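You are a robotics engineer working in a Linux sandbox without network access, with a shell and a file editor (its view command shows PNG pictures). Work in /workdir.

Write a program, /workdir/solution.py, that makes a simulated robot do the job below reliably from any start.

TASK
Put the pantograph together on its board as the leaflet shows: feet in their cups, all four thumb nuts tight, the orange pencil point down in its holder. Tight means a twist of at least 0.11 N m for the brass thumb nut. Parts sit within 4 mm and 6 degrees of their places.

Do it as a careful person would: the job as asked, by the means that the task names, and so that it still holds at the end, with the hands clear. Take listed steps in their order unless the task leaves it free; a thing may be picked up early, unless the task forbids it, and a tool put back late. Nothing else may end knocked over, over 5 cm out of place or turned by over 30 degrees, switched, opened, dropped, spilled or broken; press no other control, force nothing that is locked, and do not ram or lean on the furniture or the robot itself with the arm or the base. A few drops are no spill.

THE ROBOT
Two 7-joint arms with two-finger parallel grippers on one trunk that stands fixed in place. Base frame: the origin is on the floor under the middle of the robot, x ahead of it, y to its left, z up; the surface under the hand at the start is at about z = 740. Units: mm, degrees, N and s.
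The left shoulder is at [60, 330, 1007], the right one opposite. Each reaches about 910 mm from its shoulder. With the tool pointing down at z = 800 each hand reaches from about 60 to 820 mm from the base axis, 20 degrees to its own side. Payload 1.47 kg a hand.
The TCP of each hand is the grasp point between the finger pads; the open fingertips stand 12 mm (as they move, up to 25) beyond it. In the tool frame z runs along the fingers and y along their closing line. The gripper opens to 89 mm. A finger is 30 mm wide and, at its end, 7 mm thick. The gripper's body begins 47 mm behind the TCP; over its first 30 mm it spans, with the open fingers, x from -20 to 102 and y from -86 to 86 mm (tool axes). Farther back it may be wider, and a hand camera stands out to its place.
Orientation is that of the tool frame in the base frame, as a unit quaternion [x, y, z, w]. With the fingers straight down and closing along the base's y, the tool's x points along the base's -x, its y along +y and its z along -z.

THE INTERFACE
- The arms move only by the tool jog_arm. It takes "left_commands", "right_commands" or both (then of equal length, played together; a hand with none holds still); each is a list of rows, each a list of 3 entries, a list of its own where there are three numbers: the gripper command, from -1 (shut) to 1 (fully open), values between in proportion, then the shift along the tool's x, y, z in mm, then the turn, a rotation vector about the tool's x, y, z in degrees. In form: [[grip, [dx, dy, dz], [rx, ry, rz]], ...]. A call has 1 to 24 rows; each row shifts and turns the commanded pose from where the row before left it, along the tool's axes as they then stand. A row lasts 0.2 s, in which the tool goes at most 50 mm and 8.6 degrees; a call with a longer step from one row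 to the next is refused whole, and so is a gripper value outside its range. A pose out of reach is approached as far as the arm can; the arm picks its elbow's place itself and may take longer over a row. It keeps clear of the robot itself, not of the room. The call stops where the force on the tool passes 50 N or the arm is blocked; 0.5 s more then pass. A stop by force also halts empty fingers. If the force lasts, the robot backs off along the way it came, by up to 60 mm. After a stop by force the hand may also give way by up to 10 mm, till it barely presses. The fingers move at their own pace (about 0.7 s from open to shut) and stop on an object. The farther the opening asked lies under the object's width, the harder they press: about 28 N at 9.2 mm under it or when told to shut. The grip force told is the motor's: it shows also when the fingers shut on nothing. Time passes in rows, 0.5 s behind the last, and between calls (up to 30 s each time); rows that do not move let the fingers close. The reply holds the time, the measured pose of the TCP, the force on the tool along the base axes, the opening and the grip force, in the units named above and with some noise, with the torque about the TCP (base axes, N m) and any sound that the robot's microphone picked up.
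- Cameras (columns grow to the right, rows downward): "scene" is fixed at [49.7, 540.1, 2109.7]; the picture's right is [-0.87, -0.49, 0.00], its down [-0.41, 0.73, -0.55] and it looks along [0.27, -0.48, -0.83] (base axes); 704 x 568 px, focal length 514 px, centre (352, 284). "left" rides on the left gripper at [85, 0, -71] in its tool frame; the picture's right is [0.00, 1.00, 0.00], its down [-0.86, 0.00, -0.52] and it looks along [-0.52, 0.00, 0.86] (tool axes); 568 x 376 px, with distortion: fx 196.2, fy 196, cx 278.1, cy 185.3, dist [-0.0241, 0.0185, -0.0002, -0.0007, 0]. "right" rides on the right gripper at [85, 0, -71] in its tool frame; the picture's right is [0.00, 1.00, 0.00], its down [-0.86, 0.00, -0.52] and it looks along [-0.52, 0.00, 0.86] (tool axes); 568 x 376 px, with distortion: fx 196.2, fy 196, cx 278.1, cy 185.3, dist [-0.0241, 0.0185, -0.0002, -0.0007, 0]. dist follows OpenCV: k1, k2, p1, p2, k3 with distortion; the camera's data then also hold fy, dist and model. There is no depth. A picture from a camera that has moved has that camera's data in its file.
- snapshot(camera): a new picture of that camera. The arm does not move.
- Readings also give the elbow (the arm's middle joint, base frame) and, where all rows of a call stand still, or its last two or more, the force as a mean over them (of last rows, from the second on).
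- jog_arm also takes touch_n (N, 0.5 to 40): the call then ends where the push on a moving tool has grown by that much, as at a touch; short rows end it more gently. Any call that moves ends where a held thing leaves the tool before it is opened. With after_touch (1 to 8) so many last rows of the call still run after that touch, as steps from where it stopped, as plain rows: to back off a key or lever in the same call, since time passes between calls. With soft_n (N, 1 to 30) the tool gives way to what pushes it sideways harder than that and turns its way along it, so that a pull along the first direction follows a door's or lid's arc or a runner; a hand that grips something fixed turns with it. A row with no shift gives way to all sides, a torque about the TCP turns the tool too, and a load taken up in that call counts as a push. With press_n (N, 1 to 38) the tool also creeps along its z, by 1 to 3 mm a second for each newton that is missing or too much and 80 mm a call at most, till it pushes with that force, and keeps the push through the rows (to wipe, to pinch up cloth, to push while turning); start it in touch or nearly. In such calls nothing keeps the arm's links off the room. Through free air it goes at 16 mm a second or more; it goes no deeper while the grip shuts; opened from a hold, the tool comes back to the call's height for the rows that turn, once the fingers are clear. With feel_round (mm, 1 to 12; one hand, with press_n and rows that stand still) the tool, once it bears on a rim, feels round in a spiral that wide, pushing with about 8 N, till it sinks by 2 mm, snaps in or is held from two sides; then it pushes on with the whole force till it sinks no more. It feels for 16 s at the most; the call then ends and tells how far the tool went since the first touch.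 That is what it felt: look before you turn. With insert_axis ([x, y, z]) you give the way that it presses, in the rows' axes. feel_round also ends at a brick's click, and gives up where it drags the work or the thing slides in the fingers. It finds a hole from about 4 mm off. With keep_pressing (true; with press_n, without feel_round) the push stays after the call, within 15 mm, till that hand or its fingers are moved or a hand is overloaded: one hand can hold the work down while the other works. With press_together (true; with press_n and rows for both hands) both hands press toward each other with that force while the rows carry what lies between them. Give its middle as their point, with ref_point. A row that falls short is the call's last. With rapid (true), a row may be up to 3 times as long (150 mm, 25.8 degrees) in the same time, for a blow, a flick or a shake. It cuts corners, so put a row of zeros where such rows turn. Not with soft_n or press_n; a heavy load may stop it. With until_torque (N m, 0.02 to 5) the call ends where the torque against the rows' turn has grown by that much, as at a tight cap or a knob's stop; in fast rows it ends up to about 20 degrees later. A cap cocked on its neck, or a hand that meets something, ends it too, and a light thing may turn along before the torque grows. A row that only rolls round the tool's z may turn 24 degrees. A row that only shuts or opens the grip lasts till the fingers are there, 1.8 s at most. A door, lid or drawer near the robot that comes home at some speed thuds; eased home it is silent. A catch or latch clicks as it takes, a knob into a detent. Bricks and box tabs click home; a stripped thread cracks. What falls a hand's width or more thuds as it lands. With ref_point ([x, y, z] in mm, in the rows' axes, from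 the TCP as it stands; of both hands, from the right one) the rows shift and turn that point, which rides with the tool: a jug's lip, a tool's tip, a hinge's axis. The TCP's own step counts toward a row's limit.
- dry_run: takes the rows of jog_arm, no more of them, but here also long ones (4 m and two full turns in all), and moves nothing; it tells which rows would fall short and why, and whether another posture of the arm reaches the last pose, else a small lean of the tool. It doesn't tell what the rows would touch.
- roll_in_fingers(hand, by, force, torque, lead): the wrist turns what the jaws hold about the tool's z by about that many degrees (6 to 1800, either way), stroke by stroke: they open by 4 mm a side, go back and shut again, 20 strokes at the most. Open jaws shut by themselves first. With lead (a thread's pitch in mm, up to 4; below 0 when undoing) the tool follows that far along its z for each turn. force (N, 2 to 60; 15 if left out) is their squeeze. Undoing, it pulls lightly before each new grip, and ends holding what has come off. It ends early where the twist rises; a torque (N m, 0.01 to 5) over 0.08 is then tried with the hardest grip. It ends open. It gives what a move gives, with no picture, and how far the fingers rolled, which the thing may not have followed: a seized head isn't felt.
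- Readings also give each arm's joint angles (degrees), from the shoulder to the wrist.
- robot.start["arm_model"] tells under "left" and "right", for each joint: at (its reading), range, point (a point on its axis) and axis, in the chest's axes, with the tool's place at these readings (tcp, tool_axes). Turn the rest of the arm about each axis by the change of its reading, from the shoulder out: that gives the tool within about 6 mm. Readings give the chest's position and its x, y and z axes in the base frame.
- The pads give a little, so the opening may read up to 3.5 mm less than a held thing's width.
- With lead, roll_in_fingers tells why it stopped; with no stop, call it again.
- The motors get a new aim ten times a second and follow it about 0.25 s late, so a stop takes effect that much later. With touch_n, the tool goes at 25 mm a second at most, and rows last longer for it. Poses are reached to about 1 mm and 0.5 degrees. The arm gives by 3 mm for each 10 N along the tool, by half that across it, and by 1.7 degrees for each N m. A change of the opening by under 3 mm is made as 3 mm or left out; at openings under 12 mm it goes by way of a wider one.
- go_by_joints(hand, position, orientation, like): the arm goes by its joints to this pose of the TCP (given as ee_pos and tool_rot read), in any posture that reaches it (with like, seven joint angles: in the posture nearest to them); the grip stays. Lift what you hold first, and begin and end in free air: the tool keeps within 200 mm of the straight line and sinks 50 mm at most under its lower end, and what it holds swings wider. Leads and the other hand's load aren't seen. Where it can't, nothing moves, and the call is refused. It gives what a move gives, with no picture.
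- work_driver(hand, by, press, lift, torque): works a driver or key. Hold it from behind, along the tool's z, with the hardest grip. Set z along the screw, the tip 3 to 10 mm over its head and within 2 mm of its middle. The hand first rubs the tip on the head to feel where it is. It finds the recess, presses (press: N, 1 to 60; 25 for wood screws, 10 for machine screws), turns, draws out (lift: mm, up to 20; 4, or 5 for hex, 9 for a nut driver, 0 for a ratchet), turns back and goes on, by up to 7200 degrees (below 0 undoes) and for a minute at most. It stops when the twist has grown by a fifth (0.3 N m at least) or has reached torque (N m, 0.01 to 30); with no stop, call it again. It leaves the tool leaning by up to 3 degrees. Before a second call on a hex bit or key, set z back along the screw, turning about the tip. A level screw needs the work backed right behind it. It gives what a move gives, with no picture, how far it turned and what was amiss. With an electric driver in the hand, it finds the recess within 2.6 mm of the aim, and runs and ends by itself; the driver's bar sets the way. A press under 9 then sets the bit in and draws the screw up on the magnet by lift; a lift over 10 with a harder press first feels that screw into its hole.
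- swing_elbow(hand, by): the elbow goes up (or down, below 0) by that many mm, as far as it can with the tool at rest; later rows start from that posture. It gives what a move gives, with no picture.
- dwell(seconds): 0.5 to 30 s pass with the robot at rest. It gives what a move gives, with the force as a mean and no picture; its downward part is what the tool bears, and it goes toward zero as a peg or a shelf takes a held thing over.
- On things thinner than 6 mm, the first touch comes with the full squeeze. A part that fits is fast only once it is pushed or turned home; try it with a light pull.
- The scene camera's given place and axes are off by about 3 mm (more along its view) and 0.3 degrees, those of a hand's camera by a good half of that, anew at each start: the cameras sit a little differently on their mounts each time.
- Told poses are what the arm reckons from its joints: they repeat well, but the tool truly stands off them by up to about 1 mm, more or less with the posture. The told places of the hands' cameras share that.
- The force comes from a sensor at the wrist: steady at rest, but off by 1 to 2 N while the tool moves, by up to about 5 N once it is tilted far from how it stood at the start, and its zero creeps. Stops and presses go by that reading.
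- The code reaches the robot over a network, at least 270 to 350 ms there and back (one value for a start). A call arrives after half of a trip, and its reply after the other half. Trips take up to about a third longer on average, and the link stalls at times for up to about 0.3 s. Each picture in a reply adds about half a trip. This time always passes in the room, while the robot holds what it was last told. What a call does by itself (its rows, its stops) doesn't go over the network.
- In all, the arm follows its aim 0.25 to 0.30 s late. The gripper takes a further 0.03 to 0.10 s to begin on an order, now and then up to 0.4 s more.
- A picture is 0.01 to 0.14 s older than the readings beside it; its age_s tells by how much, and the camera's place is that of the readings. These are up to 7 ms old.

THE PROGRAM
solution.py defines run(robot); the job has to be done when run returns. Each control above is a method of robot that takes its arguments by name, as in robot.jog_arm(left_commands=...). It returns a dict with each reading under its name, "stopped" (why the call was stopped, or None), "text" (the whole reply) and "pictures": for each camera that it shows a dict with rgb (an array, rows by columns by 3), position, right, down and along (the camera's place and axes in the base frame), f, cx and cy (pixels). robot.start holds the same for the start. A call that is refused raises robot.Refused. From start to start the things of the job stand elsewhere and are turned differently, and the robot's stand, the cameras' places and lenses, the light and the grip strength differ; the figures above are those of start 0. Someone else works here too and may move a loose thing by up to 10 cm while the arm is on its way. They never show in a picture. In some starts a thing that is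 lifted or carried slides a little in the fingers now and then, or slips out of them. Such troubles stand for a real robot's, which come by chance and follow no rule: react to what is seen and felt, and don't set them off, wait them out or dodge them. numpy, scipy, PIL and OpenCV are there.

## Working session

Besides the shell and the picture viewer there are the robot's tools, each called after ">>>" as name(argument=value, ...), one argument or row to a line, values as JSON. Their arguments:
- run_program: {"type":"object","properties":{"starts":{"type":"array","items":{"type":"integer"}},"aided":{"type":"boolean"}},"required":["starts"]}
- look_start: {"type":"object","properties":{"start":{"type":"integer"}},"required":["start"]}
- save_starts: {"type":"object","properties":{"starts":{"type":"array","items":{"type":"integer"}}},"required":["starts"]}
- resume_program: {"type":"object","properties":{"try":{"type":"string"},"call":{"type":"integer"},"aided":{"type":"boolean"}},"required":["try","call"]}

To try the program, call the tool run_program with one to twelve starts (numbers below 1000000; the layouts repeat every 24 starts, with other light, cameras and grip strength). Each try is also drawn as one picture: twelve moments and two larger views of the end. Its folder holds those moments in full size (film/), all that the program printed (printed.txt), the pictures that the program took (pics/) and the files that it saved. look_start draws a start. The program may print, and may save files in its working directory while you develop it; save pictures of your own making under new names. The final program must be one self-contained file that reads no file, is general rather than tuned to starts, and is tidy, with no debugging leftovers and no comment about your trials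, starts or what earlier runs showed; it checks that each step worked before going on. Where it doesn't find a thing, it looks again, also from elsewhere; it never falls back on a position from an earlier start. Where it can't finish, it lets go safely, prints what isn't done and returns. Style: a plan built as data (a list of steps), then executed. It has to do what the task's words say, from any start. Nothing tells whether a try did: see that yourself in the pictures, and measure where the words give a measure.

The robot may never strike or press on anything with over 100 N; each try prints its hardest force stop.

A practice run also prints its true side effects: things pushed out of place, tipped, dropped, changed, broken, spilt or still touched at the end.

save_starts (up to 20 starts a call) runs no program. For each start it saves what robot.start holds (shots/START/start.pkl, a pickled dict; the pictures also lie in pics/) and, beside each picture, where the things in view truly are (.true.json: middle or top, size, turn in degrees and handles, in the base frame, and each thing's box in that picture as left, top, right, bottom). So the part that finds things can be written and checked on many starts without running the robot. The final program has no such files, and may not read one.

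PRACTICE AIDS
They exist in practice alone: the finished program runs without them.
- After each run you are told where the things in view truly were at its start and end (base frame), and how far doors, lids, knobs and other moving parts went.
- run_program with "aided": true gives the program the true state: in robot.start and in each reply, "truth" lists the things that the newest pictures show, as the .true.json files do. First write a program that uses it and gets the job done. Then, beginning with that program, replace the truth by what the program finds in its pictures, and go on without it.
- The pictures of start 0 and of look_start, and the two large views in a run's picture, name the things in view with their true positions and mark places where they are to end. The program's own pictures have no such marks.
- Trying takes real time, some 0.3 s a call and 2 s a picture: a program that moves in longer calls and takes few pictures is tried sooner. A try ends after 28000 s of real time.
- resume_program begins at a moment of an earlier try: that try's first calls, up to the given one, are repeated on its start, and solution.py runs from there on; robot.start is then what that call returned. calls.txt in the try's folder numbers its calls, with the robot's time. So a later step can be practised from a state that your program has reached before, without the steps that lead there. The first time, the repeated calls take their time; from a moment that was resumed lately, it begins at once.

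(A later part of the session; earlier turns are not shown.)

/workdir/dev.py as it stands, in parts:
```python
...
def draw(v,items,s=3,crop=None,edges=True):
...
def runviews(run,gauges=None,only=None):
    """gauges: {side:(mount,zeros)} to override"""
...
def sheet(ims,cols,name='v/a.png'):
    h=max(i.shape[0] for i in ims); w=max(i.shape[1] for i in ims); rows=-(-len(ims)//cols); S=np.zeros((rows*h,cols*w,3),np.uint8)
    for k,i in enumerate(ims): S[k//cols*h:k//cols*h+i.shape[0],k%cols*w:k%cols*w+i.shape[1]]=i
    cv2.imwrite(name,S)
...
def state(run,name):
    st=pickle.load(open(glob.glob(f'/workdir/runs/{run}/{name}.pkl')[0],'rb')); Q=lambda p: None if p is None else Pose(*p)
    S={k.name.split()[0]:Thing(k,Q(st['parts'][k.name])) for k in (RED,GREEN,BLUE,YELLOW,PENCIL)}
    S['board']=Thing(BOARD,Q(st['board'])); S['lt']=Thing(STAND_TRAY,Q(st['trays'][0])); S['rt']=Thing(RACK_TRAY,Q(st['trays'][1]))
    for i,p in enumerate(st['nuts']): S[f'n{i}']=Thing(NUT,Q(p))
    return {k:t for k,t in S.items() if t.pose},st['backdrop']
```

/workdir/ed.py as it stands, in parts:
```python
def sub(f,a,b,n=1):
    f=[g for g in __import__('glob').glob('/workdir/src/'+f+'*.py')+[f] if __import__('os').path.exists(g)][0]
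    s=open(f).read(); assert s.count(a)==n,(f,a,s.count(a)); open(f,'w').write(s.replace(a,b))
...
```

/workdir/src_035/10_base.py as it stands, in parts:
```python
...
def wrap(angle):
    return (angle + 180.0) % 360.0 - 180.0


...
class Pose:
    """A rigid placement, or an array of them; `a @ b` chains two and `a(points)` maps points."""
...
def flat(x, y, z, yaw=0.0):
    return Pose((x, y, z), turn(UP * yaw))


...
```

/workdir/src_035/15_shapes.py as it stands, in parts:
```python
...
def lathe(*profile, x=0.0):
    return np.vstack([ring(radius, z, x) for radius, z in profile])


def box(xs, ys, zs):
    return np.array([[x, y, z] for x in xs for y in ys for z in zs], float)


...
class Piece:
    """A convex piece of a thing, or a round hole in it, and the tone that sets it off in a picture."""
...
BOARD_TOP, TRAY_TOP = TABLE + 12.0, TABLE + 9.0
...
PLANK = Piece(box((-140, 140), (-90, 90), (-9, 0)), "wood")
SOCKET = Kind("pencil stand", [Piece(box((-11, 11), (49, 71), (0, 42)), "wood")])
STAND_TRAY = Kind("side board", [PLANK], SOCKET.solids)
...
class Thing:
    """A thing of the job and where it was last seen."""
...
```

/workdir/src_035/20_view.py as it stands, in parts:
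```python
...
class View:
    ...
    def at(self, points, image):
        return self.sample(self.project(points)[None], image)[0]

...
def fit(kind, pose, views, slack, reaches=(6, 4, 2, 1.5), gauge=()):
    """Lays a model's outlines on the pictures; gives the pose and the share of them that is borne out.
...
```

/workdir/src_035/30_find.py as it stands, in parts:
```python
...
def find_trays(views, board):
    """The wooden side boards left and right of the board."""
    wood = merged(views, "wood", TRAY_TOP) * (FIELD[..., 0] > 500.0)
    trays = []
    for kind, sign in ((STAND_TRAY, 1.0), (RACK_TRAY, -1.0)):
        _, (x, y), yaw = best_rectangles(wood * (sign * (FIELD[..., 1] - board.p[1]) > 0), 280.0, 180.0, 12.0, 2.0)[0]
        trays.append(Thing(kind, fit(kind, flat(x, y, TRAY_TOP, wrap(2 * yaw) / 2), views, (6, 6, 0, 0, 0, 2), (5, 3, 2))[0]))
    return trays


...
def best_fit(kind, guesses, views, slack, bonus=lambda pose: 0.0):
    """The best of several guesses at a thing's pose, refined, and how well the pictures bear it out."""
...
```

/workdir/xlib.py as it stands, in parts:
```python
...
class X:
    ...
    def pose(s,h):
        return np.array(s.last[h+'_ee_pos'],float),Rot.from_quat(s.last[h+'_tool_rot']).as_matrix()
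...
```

```bash
cd /workdir && cat build.sh plan.sh st.sh dbg.py ed.py dev.py t22.py t34.py; ls; ls runs | tail -30
```

```text
#!/bin/bash
# build.sh [experiment.py]  -> solution.py
cd /workdir
if [ -n "$1" ]; then cat src/[0-8]*.py "$@" > solution.py; else cat src/*.py > solution.py; fi
python3 -m py_compile solution.py && wc -l solution.py
#!/bin/bash
# plan.sh "python list of step numbers" [resume]: dev build that runs those steps of the plan, saving the state after each
cd /workdir
cat > x9.py <<PY

@guarded
def run(robot):
    bench = load(robot, SAVED) if "$2" else Bench(robot)
    plan = [FIRST_STEP]
    for n in $1:
        if n and len(plan) == 1: plan += assembly_steps(bench.board.pose)
        wrong = carry_out(robot, bench, plan[n]); note('STEP', n, plan[n].words, wrong, STATE['clock'])
        if wrong: print(n, wrong); break
        bench.arms['left'].rest(); save(bench, f's{n}')
    bench.recover()
    for side in SHOULDER: bench.park(side)
PY
if [ -n "$2" ]; then ./build.sh src/90_plan.py dbg.py st.py x9.py; else ./build.sh src/90_plan.py dbg.py x9.py; fi
#!/bin/bash
# st.sh runprefix name -> st.py with SAVED state; prints the call number
python3 - "$1" "$2" <<'PY'
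import sys,glob,zlib,base64,pickle
f=glob.glob(f'/workdir/runs/{sys.argv[1]}*/{sys.argv[2]}.pkl')[0]; b=open(f,'rb').read()
open('/workdir/st.py','w').write('\nSAVED=%r\n'%base64.b64encode(zlib.compress(b)).decode()); print(f,'calls',pickle.loads(b)['calls'])
PY


import time, pickle, traceback
np.set_printoptions(precision=2, suppress=True, linewidth=250)
LOG = open('log.txt', 'a', buffering=1); T0 = time.time(); STATE = dict(calls=0, clock=0, pics=2)
def short(x):
    if isinstance(x, Pose): return f'<{x.p.round(1)} y{x.yaw:.1f} t{x.tilt:.1f}>' if x.p.ndim == 1 else '<poses>'
    if isinstance(x, (float, np.floating)): return f'{x:.2f}'
    if isinstance(x, (tuple, list)): return '(' + ' '.join(map(short, x)) + ')' if len(x) < 7 else '[..]'
    if isinstance(x, Thing): return x.kind.name
    if isinstance(x, Kind): return x.name
    if isinstance(x, Arm): return x.side
    if isinstance(x, np.ndarray): return str(x) if x.size < 13 else '[.]'
    return str(x) if isinstance(x, (str, int, bool, type(None), np.integer, np.bool_, np.str_)) else '.'
def note(*a): print(f'[{time.time()-T0:.0f}s c{STATE["calls"]} p{STATE["pics"]}]', *map(short, a), file=LOG)
def traced(owner, name, args=True):
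    f = getattr(owner, name) if owner else globals()[name]
    def g(*a, **k):
        try: r = f(*a, **k)
        except Trouble as e: note(name, 'TROUBLE', str(e)); raise
        note(name, *(a[1 if owner else 0:] if args else ()), '->', r); return r
    setattr(owner, name, g) if owner else globals().__setitem__(name, g)
_read = Arm.read
def read(self, reply):
    _read(self, reply); STATE['clock'] = reply.get('clock')
    if reply.get('stopped') and 'as was asked' not in str(reply['stopped']) and 'amount asked' not in str(reply['stopped']): note('STOP', self.side, reply['stopped'][:70])
    if 'sound' in reply['text'].lower() or 'heard' in reply['text'].lower(): note('SOUND', [l for l in reply['text'].splitlines() if 'sound' in l.lower() or 'heard' in l.lower()])
    if abs(self.joints[4]) > 100 or self.joints[5] < 3 or abs(self.joints[6]) > 170: note('JOINTS', self.side, self.joints.round())
    print(STATE['calls'], self.side[0], self.tool.p.round(), angles_of(self.tool.R).round(), 'J', self.joints.round(), 'E', np.round(reply[self.side + '_elbow']), 'P', np.round(posture(self.side, self.tool)), 'w', self.opening, 'F', self.force, self.torque, file=JLOG)
JLOG = open('joints.txt', 'a', buffering=1)
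Arm.read = read
VIEWS = []
_look = Arm.look
def look(self):
    v = _look(self); STATE['pics'] += 1; v.n = STATE['pics']
    VIEWS.append(dict(n=v.n, side=self.side, tool=(self.told.p, self.told.R), joints=self.joints, zeros=self.zeros, opening=self.opening, mount=(self.mount.p, self.mount.R))); pickle.dump(VIEWS, open('views.pkl', 'wb')); return v
Arm.look = look
FITS = []
_fit = fit
def fit(kind, pose, views, slack, *a, **k):
    r = _fit(kind, pose, views, slack, *a, **k)
    import sys
    who = sys._getframe(1).f_code.co_name
    if who not in ('best_fit', '<listcomp>', 'find_board', 'find_trays'):
        note('  fit', who, kind, [v.n for v in views][:6], 's', r[1], r[0], 'd', (pose.inverse() @ r[0]).p, turn_of(pose.R.T @ r[0].R), *([r[2][:6], r[2][6:]] if len(r) > 2 else []))
    return r
class Counting:
    def __init__(self, robot): self._r = robot
    def __getattr__(self, n):
        f = getattr(self._r, n)
        if n in ('start', 'Refused'): return f
        def g(*a, **k):
            STATE['calls'] += 1; return f(*a, **k)
        return g
for n in ('pick', 'put_down', 'locate', 'nut_spots', 'review', 'recover'): traced(Bench, n)
_gauge = Hold.gauge
def gauge(self, views):
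    before = self.pose
    try: _gauge(self, views)
    finally: note('gauge', self.thing, self.pose, 'd', self.pose.p - before.p, turn_of(self.pose.R @ before.R.T), 'w', self.arm.opening, 'tool', angles_of(self.arm.tool.R).round())
Hold.gauge = gauge
traced(Grips, 'relay', False)
for n in ('find_bar', 'find_pencil', 'find_nut'): traced(None, n)
def P_(p): return None if p is None else (p.p, p.R)
def save(bench, name='state'):
    pickle.dump(dict(parts={k.name: P_(t.pose) for k, t in bench.parts.items()}, board=P_(bench.board.pose), trays=[P_(t.pose) for t in bench.trays],
        nuts=[P_(t.pose) for t in bench.nuts], backdrop=bench.backdrop, mounts={s: P_(a.mount) for s, a in bench.arms.items()}, calls=STATE['calls'], zeros={s: a.zeros for s, a in bench.arms.items()},
        parked=set(bench.parked), seated=[t in bench.seated for t in [*bench.parts.values(),*bench.nuts]], fitted={(k.name,x):bench.nuts.index(n) for (k,x),n in bench.fitted.items()}, asked={s: a.asked for s, a in bench.arms.items()}), open(name + '.pkl', 'wb')); note('SAVED', name)
def load(robot, path):
    import glob, zlib, base64
    st = pickle.loads(zlib.decompress(base64.b64decode(path))); bench = Bench(robot); Q = lambda p: None if p is None else Pose(*p)
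    for k, t in bench.parts.items(): t.pose = Q(st['parts'][k.name])
    bench.board.pose = Q(st['board']); bench.trays = [Thing(k, Q(p)) for k, p in zip((STAND_TRAY, RACK_TRAY), st['trays'])]
    bench.nuts = [Thing(NUT, Q(p)) for p in st['nuts']]; bench.backdrop = st['backdrop']; bench.parked = st.get('parked', set())
    bench.fitted = {({k.name: k for k in bench.parts}[k], x): bench.nuts[i] for (k, x), i in st.get('fitted', {}).items()}
    bench.seated += [t for t, s in zip([*bench.parts.values(),*bench.nuts], st.get('seated', [1,1,1,1])) if s]
    for s, a in bench.arms.items(): a.mount = Q(st['mounts'][s]); a.zeros = st.get('zeros', {}).get(s, np.zeros(7)); a.read(a.reply); a.aim = a.tool; a.asked = st.get('asked', {}).get(s, 89.0)
    return bench
def guarded(f):
    def run(robot):
        try: f(Counting(robot))
        except Exception as e: print(repr(e)[:200]); print(traceback.format_exc(), file=LOG)
    return run
def sub(f,a,b,n=1):
    f=[g for g in __import__('glob').glob('/workdir/src/'+f+'*.py')+[f] if __import__('os').path.exists(g)][0]
    s=open(f).read(); assert s.count(a)==n,(f,a,s.count(a)); open(f,'w').write(s.replace(a,b))
def between(f,a,b,new):
    f=[g for g in __import__('glob').glob('/workdir/src/'+f+'*.py')+[f] if __import__('os').path.exists(g)][0]
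    s=open(f).read(); i=s.index(a); j=len(s) if b is None else s.index(b,i+1); open(f,'w').write(s[:i]+new+s[j:])
import glob,json,os,sys,time
exec(''.join(open(f).read() for f in sorted(glob.glob('/workdir/src/[0-4]*.py'))))
import geo
from truth import things
from mont import mont
NOM=Pose(CAMERA_IN_TOOL,np.array([[0,1,0],[-.8558,0,-.5173],[-.5173,0,.8558]]).T)
def loadview(p,opening=89):
    c=geo.loadcam(p); cam=Pose(c['position'],Rotation.from_matrix(np.array([c['right'],c['down'],c['along']]).T).as_matrix())
    v=View(c,cam@NOM.inverse(),opening); v.name=p; v.side='left' if 'left' in p else 'right'; return v
def dataset(run):
    f=sorted(glob.glob(f'{run}/pics/*.png'))[3:]; p=f'{run}/shots.json'
    if os.path.exists(p): tags=[t[0] for t in json.load(open(p))]
    else: tags=['survey' if geo.loadcam(q)['position'][2]>1030 else '?' for q in f]
    out=[]
    for t,q in zip(tags,f): v=loadview(q); v.tag=t; out.append(v)
    return out
def draw(v,items,s=3,crop=None,edges=True):
    im=cv2.resize(np.clip(v.rgb*(0.6+0.4*v.free[...,None]),0,255).astype(np.uint8)[:,:,::-1],None,fx=s,fy=s,interpolation=cv2.INTER_CUBIC)
    for kind,pose in items:
        for pc,P,px,N in v.outlines(kind,pose):
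            for q in px: cv2.circle(im,tuple(np.round((q+.5)*s-.5).astype(int).tolist()),1 if s>3 else 0,(255,0,255),-1)
            if edges:
                for q,w in zip(*v.edges(pc,kind.tone,px,N,2)):
                    if w>.25: cv2.circle(im,tuple(np.round((q+.5)*s-.5).astype(int).tolist()),1 if s>3 else 0,(255,255,0),-1)
    if crop is not None:
        c=v.project(crop[0]); r=crop[1]; im=cv2.getRectSubPix(im,(2*r*s,2*r*s),tuple(map(float,c*s)))
    return im
np.set_printoptions(precision=2,suppress=True,linewidth=200)
RUNS=sorted(glob.glob('/workdir/runs/00[78]_start*'))
def calibrated(run):
    s=int(run.split('start')[1]); V=dataset(run); t=[t for t in things(s) if t['name']=='pantograph board'][0]; B=flat(*t['centre'][:2],752,t['yaw'])
    for side in('left','right'): B,_,_=fit(BOARD,B,[v for v in V if v.side==side],(2,2,0,0,0,.5),(5,3,2,1.5),mount=(1.5,1.5,2,.2,.2,.2))
    return s,V,B
def truepose(s,k):
    t=[t for t in things(s) if t['name'].split()[0]==k.name.split()[0]][0]
    return flat(*t['centre'],t['yaw'])@Pose([0,0,-{RED:2,GREEN:2,BLUE:-3,YELLOW:0}[k]])
def truescene(s):
    T=things(s); D={}
    for t in T: D.setdefault(t['name'].split()[0],[]).append(t)
    b=D['pantograph'][0] if D['pantograph'][0]['name'].endswith('board') else D['pantograph'][1]
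    S=dict(board=Thing(BOARD,flat(*b['centre'][:2],752,b['yaw'])))
    for k in (RED,GREEN,BLUE,YELLOW):
        p=truepose(s,k); t=D[k.name.split()[0]][0]
        if t['tilt']>60: p=Pose(np.array(t['centre'])+[0,3,0],p.R)@spun([-t['tilt'],0,0])
        elif t['tilt']>2: p=p@spun([0,(1 if k is GREEN else -1)*t['tilt'],0])
        S[k.name.split()[0]]=Thing(k,p)
    j=D.get('jumbo',[dict(centre=[704,325,801],yaw=-101)])[0]; S['pencil']=Thing(PENCIL,Pose([*j['centre'][:2],749]))
    S['lt']=Thing(STAND_TRAY,flat(*j['centre'][:2],749,j['yaw']+90)@Pose([0,-60,0]))
    u=D.get('upper',[None])[0]; S['rt']=Thing(RACK_TRAY,flat(*u['centre'][:2],749,u['yaw']+90) if u else Pose([*S['yellow'].pose.p[:2],749],S['yellow'].pose.R))
    for i,t in enumerate(D['brass']):
        loc=S['rt'].pose.inverse()(t['centre']); out=S['rt'].pose.R@([np.sign(loc[0]),0,0] if abs(loc[0])-140>abs(loc[1])-90 else [0,np.sign(loc[1]),0])
        S[f'n{i}']=Thing(NUT,Pose(t['centre'],turn(np.cross(UP,out)*t['tilt']))@Pose([0,0,2]))
    return S
def between(a,b,z): return flat(*((a+b)/2)[:2],z,bearing(b-a))
import pickle
import re,types
AM=pickle.load(open('/workdir/shots/7/start.pkl','rb'))['arm_model']
def fakearm(side,told,joints,opening,mount=Pose(),zeros=np.zeros(7)):
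    st={'arm_model':AM,side+'_ee_pos':told.p,side+'_tool_rot':Rotation.from_matrix(told.R).as_quat(),side+'_force':[0,0,0],side+'_ft_torque':[0,0,0],side+'_grip_width':opening,side+'_joint angles':joints}
    a=Arm(types.SimpleNamespace(start=st),side); a.mount,a.zeros=mount,np.array(zeros); a.read(st); return a
def runviews(run,gauges=None,only=None):
    """gauges: {side:(mount,zeros)} to override"""
    run=glob.glob(f'/workdir/runs/{run}*')[0]; out={}; files=sorted(glob.glob(f'{run}/pics/*.png'),key=lambda f:int(os.path.basename(f).split('_')[0])); meta=pickle.load(open(f'{run}/views.pkl','rb'))
    files=files[-len(meta):]; J={(int(l.split()[0]),l.split()[1]):l for l in open(f'{run}/joints.txt')}
    calls=[int(l.split()[0]) for l in open(f'{run}/calls.txt') if 'snapshot' in l][-len(meta):]
    for m,f,c in zip(meta,files,calls):
        if only and m['n'] not in only: continue
        q=m['joints'] if 'joints' in m else np.array(re.findall(r'\[([^\]]*)\]',J[c-1,m['side'][0]])[2].split(),float)
        g=gauges[m['side']] if gauges else (Pose(*m['mount']),m.get('zeros',np.zeros(7)))
        v=View(geo.loadcam(f),fakearm(m['side'],Pose(*m['tool']),q,m['opening'],*g)); v.name=f; v.side=m['side']; v.n=m['n']; out[m['n']]=v
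    return out
def sheet(ims,cols,name='v/a.png'):
    h=max(i.shape[0] for i in ims); w=max(i.shape[1] for i in ims); rows=-(-len(ims)//cols); S=np.zeros((rows*h,cols*w,3),np.uint8)
    for k,i in enumerate(ims): S[k//cols*h:k//cols*h+i.shape[0],k%cols*w:k%cols*w+i.shape[1]]=i
    cv2.imwrite(name,S)
def raw(v,s=1,crop=None):
    im=cv2.resize(np.clip(v.rgb,0,255).astype(np.uint8)[:,:,::-1],None,fx=s,fy=s,interpolation=cv2.INTER_CUBIC)
    if crop is not None:
        c=v.project(crop[0]); r=crop[1]; im=cv2.getRectSubPix(im,(2*r*s,2*r*s),tuple(map(float,c*s)))
    cv2.putText(im,str(getattr(v,'n','')),(4,16),0,.5,(0,255,255),1); return im
def state(run,name):
    st=pickle.load(open(glob.glob(f'/workdir/runs/{run}/{name}.pkl')[0],'rb')); Q=lambda p: None if p is None else Pose(*p)
    S={k.name.split()[0]:Thing(k,Q(st['parts'][k.name])) for k in (RED,GREEN,BLUE,YELLOW,PENCIL)}
    S['board']=Thing(BOARD,Q(st['board'])); S['lt']=Thing(STAND_TRAY,Q(st['trays'][0])); S['rt']=Thing(RACK_TRAY,Q(st['trays'][1]))
    for i,p in enumerate(st['nuts']): S[f'n{i}']=Thing(NUT,Q(p))
    return {k:t for k,t in S.items() if t.pose},st['backdrop']
import glob
exec(open('dev.py').read().replace('[0-4]*.py','[0-8]*.py'))
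def note(*a): pass
def mk(run,name):
    S,bd=state(run,name); b=Bench.__new__(Bench); b.backdrop=bd; b.board=S['board']; b.trays=[S['lt'],S['rt']]
    b.parts={t.kind:t for k,t in S.items() if t.kind in (RED,GREEN,BLUE,YELLOW,PENCIL)}; b.nuts=[t for t in S.values() if t.kind is NUT]
    b.seated=[b.board]+[b.parts[k] for k in (RED,GREEN,BLUE,YELLOW)]; b.things={BOARD:b.board,**b.parts}; return b
if __name__=='__main__':
  b=mk('027_start16','s4'); th=min(b.nuts,key=lambda n:np.linalg.norm(n.pose.p-[660,-235,760]))
  V=runviews('030_start16'); W=runviews('031_start16')
  for vs in ([W[n] for n in (11,12,13)],[W[n] for n in (20,21,22)],[W[n] for n in (37,38,39)],[V[n] for n in (23,24,25)]):
    th.pose=None; print(b.nut_spots(vs)); th.pose=Pose([715,197,755.]); th.pose=b.search(th,vs); print(th.pose.p,th.pose.tilt)
    rel=b.relief(th); print([np.isfinite(GRIPS[NUT].costs(s,th.pose,rel)[0]).sum() for s in SHOULDER])
  side,start,shift=best_push(th,b.relief(),b.relief(th),np.random.rand(24)); print(side,start([0,0,25]),angles_of(start.R),shift)
  th.pose=None; b.nuts=[]; print(b.nut_spots([W[n] for n in range(3,11)]))
from t30 import *
def find2(views, board):
    wood = merged(views, "wood", TRAY_TOP) * (FIELD[..., 0] > 500.0); trays=[]
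    for kind, sign in ((STAND_TRAY, 1.0), (RACK_TRAY, -1.0)):
        _, (x, y), yaw = best_rectangles(wood * (sign * (FIELD[..., 1] - board.p[1]) > 0), 280.0, 180.0, 12.0, 2.0)[0]
        guesses = [flat(x, y, TRAY_TOP, wrap(2 * yaw) / 2) @ Pose([shift, 0, 0]) for shift in (0, -12, 12, -24, 24)]
        trays.append(best_fit(kind, guesses, views, (6, 6, 0, 0, 0, 2)))
    return trays
for run in sys.argv[1:]:
    st=pickle.load(open(f'runs/{run}/s0.pkl','rb')); G={s:(Pose(*st['mounts'][s]),st.get('zeros',{}).get(s,np.zeros(7))) for s in SHOULDER}
    views=list(runviews(run,G,range(3,11)).values()); S=truescene(int(run.split('start')[1])%24); t0=time.time()
    new=find2(views,Pose(*st['board'])); o=[]
    for k,old,(p,s) in zip(('lt','rt'),st['trays'],new):
        T=S[k].pose; e=lambda q:'%5.1f %5.1f %4.1f'%(*T.inverse()(q.p)[:2],wrap(2*(q.yaw-T.yaw))/2)
        o.append(e(Pose(*old))+' -> '+e(p)+' s%.2f'%s)
    print(run[4:],*o,'%.1fs'%(time.time()-t0),sep=' | ',flush=True)
__pycache__
build.sh
dbg.py
dev.py
ds.py
e1.py
e2.py
e3.py
e4.py
e5.py
e6.py
e_tmp.py
ed.py
geo.py
lg.sh
mont.py
pics
plan.sh
runs
shots
solution.py
src
src_026
src_027
src_034
src_035
st.py
st.sh
start0
t1.py
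t10.py
t11.py
t12.py
t13.py
t14.py
t15.py
t16.py
t17.py
t18.py
t19.py
t2.py
t20.py
t21.py
t22.py
t23.py
t24.py
t25.py
t26.py
t27.py
t28.py
t29.py
t3.py
t30.py
t31.py
t32.py
t33.py
t34.py
t4.py
t5.py
t6.py
t7.py
t8.py
t9.py
truth.py
v
x1.py
x10.py
x2.py
x3.py
x4.py
x9.py
xlib.py
028_start16
029_start16
030_start16
031_start16
032_start16
033_start16
034_start15
034_start17
034_start20
034_start25
034_start31
034_start35
034_start36
034_start38
034_start47
034_start51
034_start53
034_start54
035_start26
035_start28
035_start31
035_start32
035_start33
035_start34
035_start37
035_start40
035_start42
035_start43
035_start45
035_start46
```

```bash
cd /workdir && grep -h "fit sighted blue" runs/03[45]_*/log.txt | awk '{for(i=1;i<=NF;i++) if($i=="s") printf "%s ", $(i+1)}'; echo; grep -h "fit board_shift" runs/03[45]_*/log.txt | awk '{for(i=1;i<=NF;i++) if($i=="s") print $(i+1)}' | sort -n | awk '{a[NR]=$1} END{print NR, a[1],a[2],a[3],a[5],a[10],a[int(NR/10)],a[int(NR/2)]}'; grep -E "RETRY|STEP|check" runs/035_start33/log.txt | cut -c1-220 | head -50
```

```text
0.83 0.87 0.89 0.74 0.91 0.89 0.86 0.79 0.86 0.89 0.87 0.89 0.85 0.85 0.84 0.08 0.88 0.89 0.88 0.00 0.89 0.00 0.88 
459 0.40 0.41 0.44 0.44 0.51 0.62 0.73
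[131s c50 p16] STEP 0 find the board and the parts None 89.00
[432s c157 p35] check red bar 0.86 0.53 2.48 [-109.5     0.12    2.31  110.5     0.18    2.48] [-0.12  0.    0.03]
[451s c166 p38] check red bar 0.89 0.69 0.79 [-109.32    0.03    0.79  110.68   -0.11   -0.13] [-0.01  0.1  -0.08]
[451s c166 p38] STEP 1 set the red bar in its place None 302.20
[590s c221 p49] check green bar 0.73 0.57 0.44 [-54.48   0.24   0.42  55.52   0.19   0.44] [-0.46  0.07 -0.34]
[590s c221 p49] STEP 2 set the green bar in its place None 390.40
[774s c279 p60] check blue bar 0.77 1.05 0.21 [-109.34    0.18    0.19  110.66   -0.81   -0.21] [-0.52 -0.18  0.09]
[774s c279 p60] STEP 3 set the blue bar in its place None 492.60
[1002s c356 p74] RETRY set the yellow bar in its place the yellow bar is not in the fingers as it was
[1155s c411 p85] check yellow bar 0.69 1.17 0.43 [-56.12  -0.01  -0.    53.88  -0.34   0.43] [0.49 0.25 0.34]
[1155s c411 p85] STEP 4 set the yellow bar in its place None 716.70
[1224s c434 p89] RETRY set a nut on the green bar's foot stud something is in the way of the fingers at the thumb nut
[1368s c481 p99] RETRY set a nut on the green bar's foot stud something is in the way of the fingers at the thumb nut
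[1709s c588 p123] STEP 5 set a nut on the green bar's foot stud None 1043.10
[2510s c697 p129] STEP 6 tighten the nut on the green bar's foot stud None 1318.00
[2742s c769 p139] STEP 7 set a nut on the green bar's tracer stud None 1450.50
[3467s c880 p145] STEP 8 tighten the nut on the green bar's tracer stud None 1730.90
[3633s c941 p155] STEP 9 set a nut on the red bar's end stud None 1842.50
[4368s c1080 p161] STEP 10 tighten the nut on the red bar's end stud None 2157.50
[4444s c1114 p168] RETRY set a nut on the red bar's middle stud something is in the way of the fingers at the thumb nut
[4555s c1169 p178] RETRY set a nut on the red bar's middle stud something is in the way of the fingers at the thumb nut
[4826s c1294 p202] STEP 11 set a nut on the red bar's middle stud None 2557.30
[5815s c1439 p208] STEP 12 tighten the nut on the red bar's middle stud None 2887.90
[6036s c1502 p221] RETRY set the pencil in its holder the pictures do not show it done
[6091s c1522 p227] RETRY set the pencil in its holder no hand can get at the pencil
[6190s c1563 p238] RETRY set the pencil in its holder no hand can get at the pencil
[6216s c1572 p241] RETRY set the pencil in its holder no hand can get at the pencil
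[6241s c1581 p244] RETRY set the pencil in its holder no hand can get at the pencil
[6329s c1622 p255] RETRY set the pencil in its holder no hand can get at the pencil
[6511s c1693 p270] RETRY set the pencil in its holder no hand can get at the pencil
[6637s c1757 p282] RETRY set the pencil in its holder no hand can get at the pencil
[6693s c1807 p296] RETRY set the pencil in its holder no hand can get at the pencil
[6705s c1816 p299] RETRY set the pencil in its holder no hand can get at the pencil
[6719s c1825 p302] RETRY set the pencil in its holder no hand can get at the pencil
[6778s c1875 p316] RETRY set the pencil in its holder no hand can get at the pencil
[6792s c1884 p319] RETRY set the pencil in its holder no hand can get at the pencil
[6815s c1893 p322] RETRY set the pencil in its holder no hand can get at the pencil
[6815s c1893 p322] STEP 13 set the pencil in its holder no hand can get at the pencil 3725.50
```

```bash
cd /workdir && for f in runs/03[45]_*/log.txt; do if grep -E "fit sighted blue.* s 0.0" $f >/dev/null; then echo $f; grep -E -B3 -A5 "fit sighted blue.* s 0.0" $f | cut -c1-200; fi; done
```

```text
runs/035_start33/log.txt
[5899s c1466 p213] pick pencil left 33 <[705.3 463.8 853.3] y45.0 t179.2> (. . .) -> None
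[5922s c1472 p215]   fit gauge pencil (214 215) s 0.92 <[ -0.4   0.5 104.7] y-0.2 t179.9> d [-0.1  -0.08 -0.13] [ 0.   -0.03  0.  ]
[5922s c1472 p215] gauge pencil <[ -0.4   0.5 104.7] y-0.2 t179.9> d [-0.1   0.09  0.13] [0.   0.03 0.  ] w 10.00 tool [-75.  -0.  -0.]
[5922s c1472 p215]   fit sighted blue bar (214 215) s 0.08 <[633.6 103.8 775.8] y137.3 t0.0> d [-0.08 -3.34  0.8 ] [ 0.    0.   -0.04]
[5969s c1481 p215] insert [ 0.  0. -0.] -1.34 [ 0.72 -0.73 -1.34] [0.  0.5 2.7]
[6011s c1493 p218]   fit board_shift pantograph (216 217 218) s 0.55 <[684.6 125.9 752. ] y-174.5 t0.0> d [0.89 0.29 0.02] [ 0.    0.   -0.24]
[6011s c1493 p218] inspect [-0.65  0.19 -0.  ] -0.24
[6011s c1493 p218] pencil_seated 0.00 [0. 0. 0.] <[550.4 175.9 752. ] y0.0 t0.0>
[6036s c1502 p221]   fit board_shift pantograph (219 220 221) s 0.58 <[685.1 126.1 751.8] y-174.5 t0.0> d [ 0.37  0.17 -0.22] [ 0.    0.   -0.19]
runs/035_start42/log.txt
[6320s c1558 p243] pick pencil left 45 <[663.3 403.9 850.2] y90.3 t140.7> (. . .) -> None
[6348s c1568 p245]   fit gauge pencil (244 245) s 0.29 <[-59.7  -0.1  83.4] y0.2 t140.0> d [-0.01  0.05  0.01] [-0.   -0.03 -0.  ]
[6348s c1568 p245] gauge pencil <[-62.   -0.3  81.3] y0.2 t138.3> d [-2.36 -0.3  -2.1 ] [ 0.  -1.7  0. ] w 10.00 tool [-45.  40.  -0.]
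[6348s c1568 p245]   fit sighted blue bar (244 245) s 0.00 <[732.9  99.7 775. ] y-46.7 t0.0> d [0. 0. 0.] [0. 0. 0.]
[6385s c1576 p245] insert [0. 0. 0.] -0.50 [-0.15  0.75 -0.5 ] [-1.5  0.   3. ]
[6411s c1588 p248]   fit board_shift pantograph (246 247 248) s 0.67 <[677.7  79.4 751.8] y1.5 t0.0> d [ 0.23  0.05 -0.25] [0.  0.  0.1]
[6411s c1588 p248] inspect [0.34 0.29 0.  ] 0.10
[6411s c1588 p248] pencil_seated 0.98 [ 0.99  0.5  -1.1 ] <[809.4  20.2 750.9] y0.0 t0.6>
[6411s c1588 p248] STEP 13 set the pencil in its holder None 3146.50
runs/035_start45/log.txt
[5180s c1089 p141] pick pencil right 236 <[536.3 -27.6 782.1] y79.9 t160.1> (. . .) -> None
[5243s c1104 p143]   fit gauge pencil (142 143) s 0.95 <[-71.4   0.1  53.7] y0.1 t110.6> d [ 0.04 -0.13 -0.36] [ 0.    0.01 -0.  ]
[5243s c1104 p143] gauge pencil <[-71.4   0.1  53.7] y0.1 t110.6> d [-0.32  0.13  0.16] [ 0.   -0.01  0.  ] w 9.70 tool [-45.  69.   0.]
[5243s c1104 p143]   fit sighted blue bar (142 143) s 0.00 <[741.1 -80.5 775. ] y-48.0 t0.0> d [0. 0. 0.] [0. 0. 0.]
[5295s c1112 p143] insert [0. 0. 0.] -0.27 [-0.96  0.41 -0.27] [1.2 0.1 3.6]
[5353s c1129 p146]   fit board_shift pantograph (144 145 146) s 0.60 <[683.8 -99.7 751.9] y-0.5 t0.0> d [-0.4   0.96 -0.11] [ 0.    0.   -0.21]
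[5353s c1129 p146] inspect [-0.62  0.48  0.  ] -0.21
[5353s c1129 p146] pencil_seated 0.95 [-2.14  1.55 -1.43] <[ 812.5 -160.8  750.6] y0.0 t1.9>
[5353s c1129 p146] STEP 13 set the pencil in its holder None 2379.60
```

```bash
cd /workdir && python3 - <<'E'
from ed import *
sub('30','''        trays.append(Thing(kind, fit(kind, flat(x, y, TRAY_TOP, wrap(2 * yaw) / 2), views, (6, 6, 0, 0, 0, 2), (5, 3, 2))[0]))
''','''        guesses = [flat(x, y, TRAY_TOP, wrap(2 * yaw) / 2) @ Pose([shift, 0, 0]) for shift in (0, -12, 12, -24, 24)]
        trays.append(Thing(kind, best_fit(kind, guesses, views, (6, 6, 0, 0, 0, 2))[0]))
''')
E
python3 t34.py 035_start33 035_start45 035_start26 035_start40 034_start15 034_start20; ls runs/035_start45 | head -30
```

```text
start33 |  -9.5   0.2  0.2 ->  -9.5   0.2  0.3 s0.79 |  19.4   0.4 -0.4 ->  -0.3   0.6 -0.5 s0.62 | 1.5s
start45 |   1.2   0.8  0.0 ->   1.2   0.8 -0.0 s0.78 |   0.7   0.1  0.4 ->   0.7   0.1  0.4 s0.75 | 1.5s
start26 |  -9.3  -0.6  0.4 ->  -9.3  -0.6  0.4 s0.74 |   0.2  -0.5 -0.2 ->   0.3  -0.5 -0.2 s0.76 | 1.4s
start40 |  -9.8  -0.3 -0.2 ->  -9.8  -0.3 -0.2 s0.81 |   0.1  -0.5 -0.1 ->   0.1  -0.4 -0.1 s0.66 | 1.4s
start15 |  -8.9  -1.0 -0.1 ->  -8.9  -1.0 -0.1 s0.75 |  -0.6  -1.2 -0.1 ->  -0.6  -1.1 -0.1 s0.74 | 1.6s
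start20 |  -9.5  -0.2 -0.3 ->  -9.5  -0.2 -0.3 s0.74 |  -0.3  -0.4  0.1 ->  -0.3  -0.4  0.1 s0.71 | 1.6s
calls.txt
film
film.png
joints.txt
log.txt
pics
printed.txt
s0.pkl
s1.pkl
s10.pkl
s11.pkl
s12.pkl
s13.pkl
s2.pkl
s3.pkl
s4.pkl
s5.pkl
s6.pkl
s7.pkl
s8.pkl
s9.pkl
solution.py
views.pkl
```

```bash
cd /workdir && cat > t35.py <<'E'
from t22 import *
ims=[]
for run in ('035_start26','035_start40','034_start15'):
    S,bd=state(run,'s13'); V=runviews(run); T=S['lt'].pose
    c=T([5,60,25]); vs=sorted([v for v in V.values() if v.at([c],v.free)[0]>.5],key=lambda v:np.linalg.norm(v.pose.p-c))[:3]
    for v in vs:
        im=draw(v,[(SOCKET,T)],s=4,crop=(c,45),edges=False); ims.append(im)
sheet(ims,3)
E
python3 t35.py
```

```text
(no output)
```

View /workdir/v/a.png

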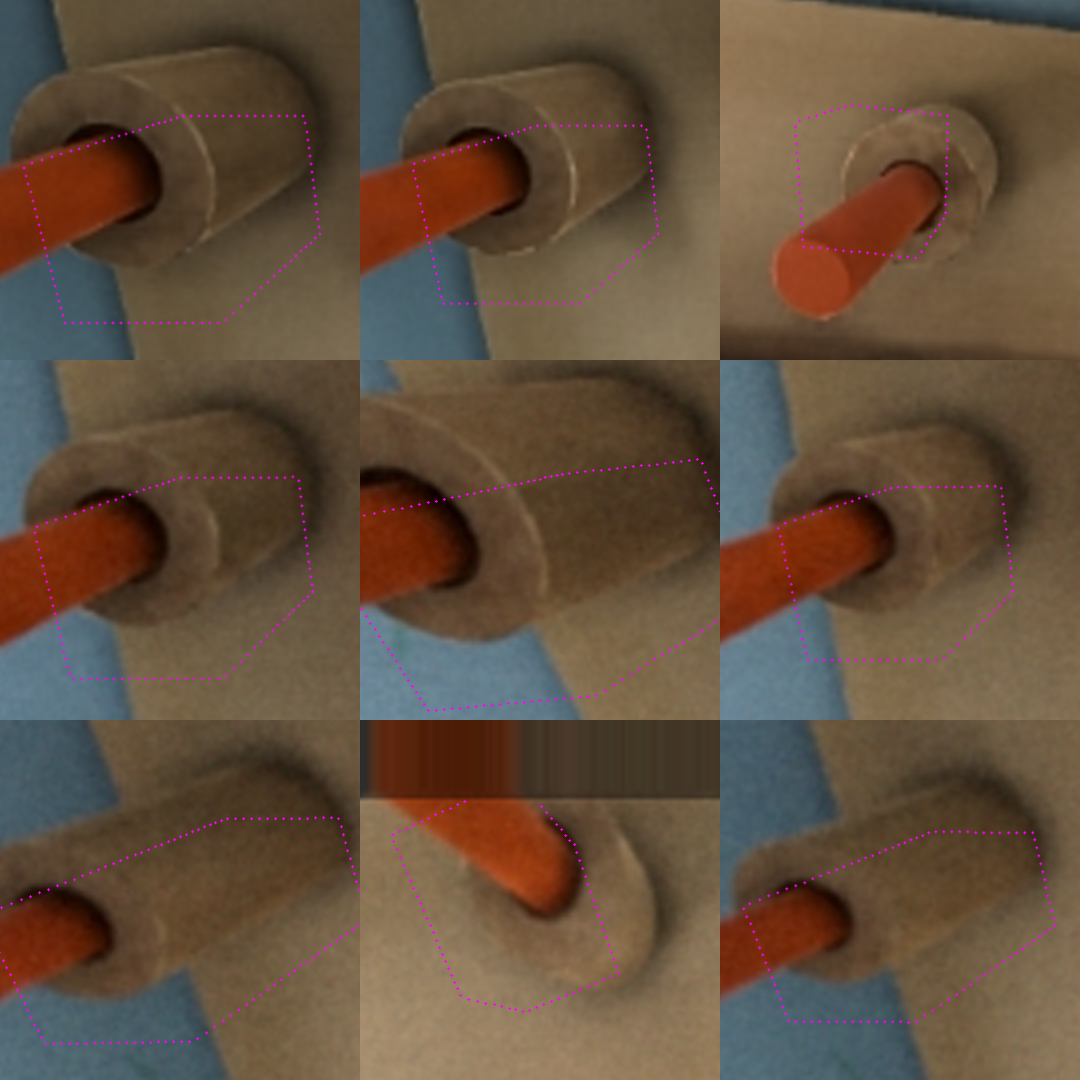

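```bash
cd /workdir && python3 - <<'E'
from ed import *
sub('15','''Piece(box((-11, 11), (49, 71), (0, 42)), "wood")''','''Piece(lathe((12, 0), (12, 42)) + [10, 60, 0], "wood")''')
E
sed -i "s/('035_start26','035_start40','034_start15')/('035_start26','035_start45','034_start15')/" t35.py; python3 t35.py
```

```text
(no output)
```

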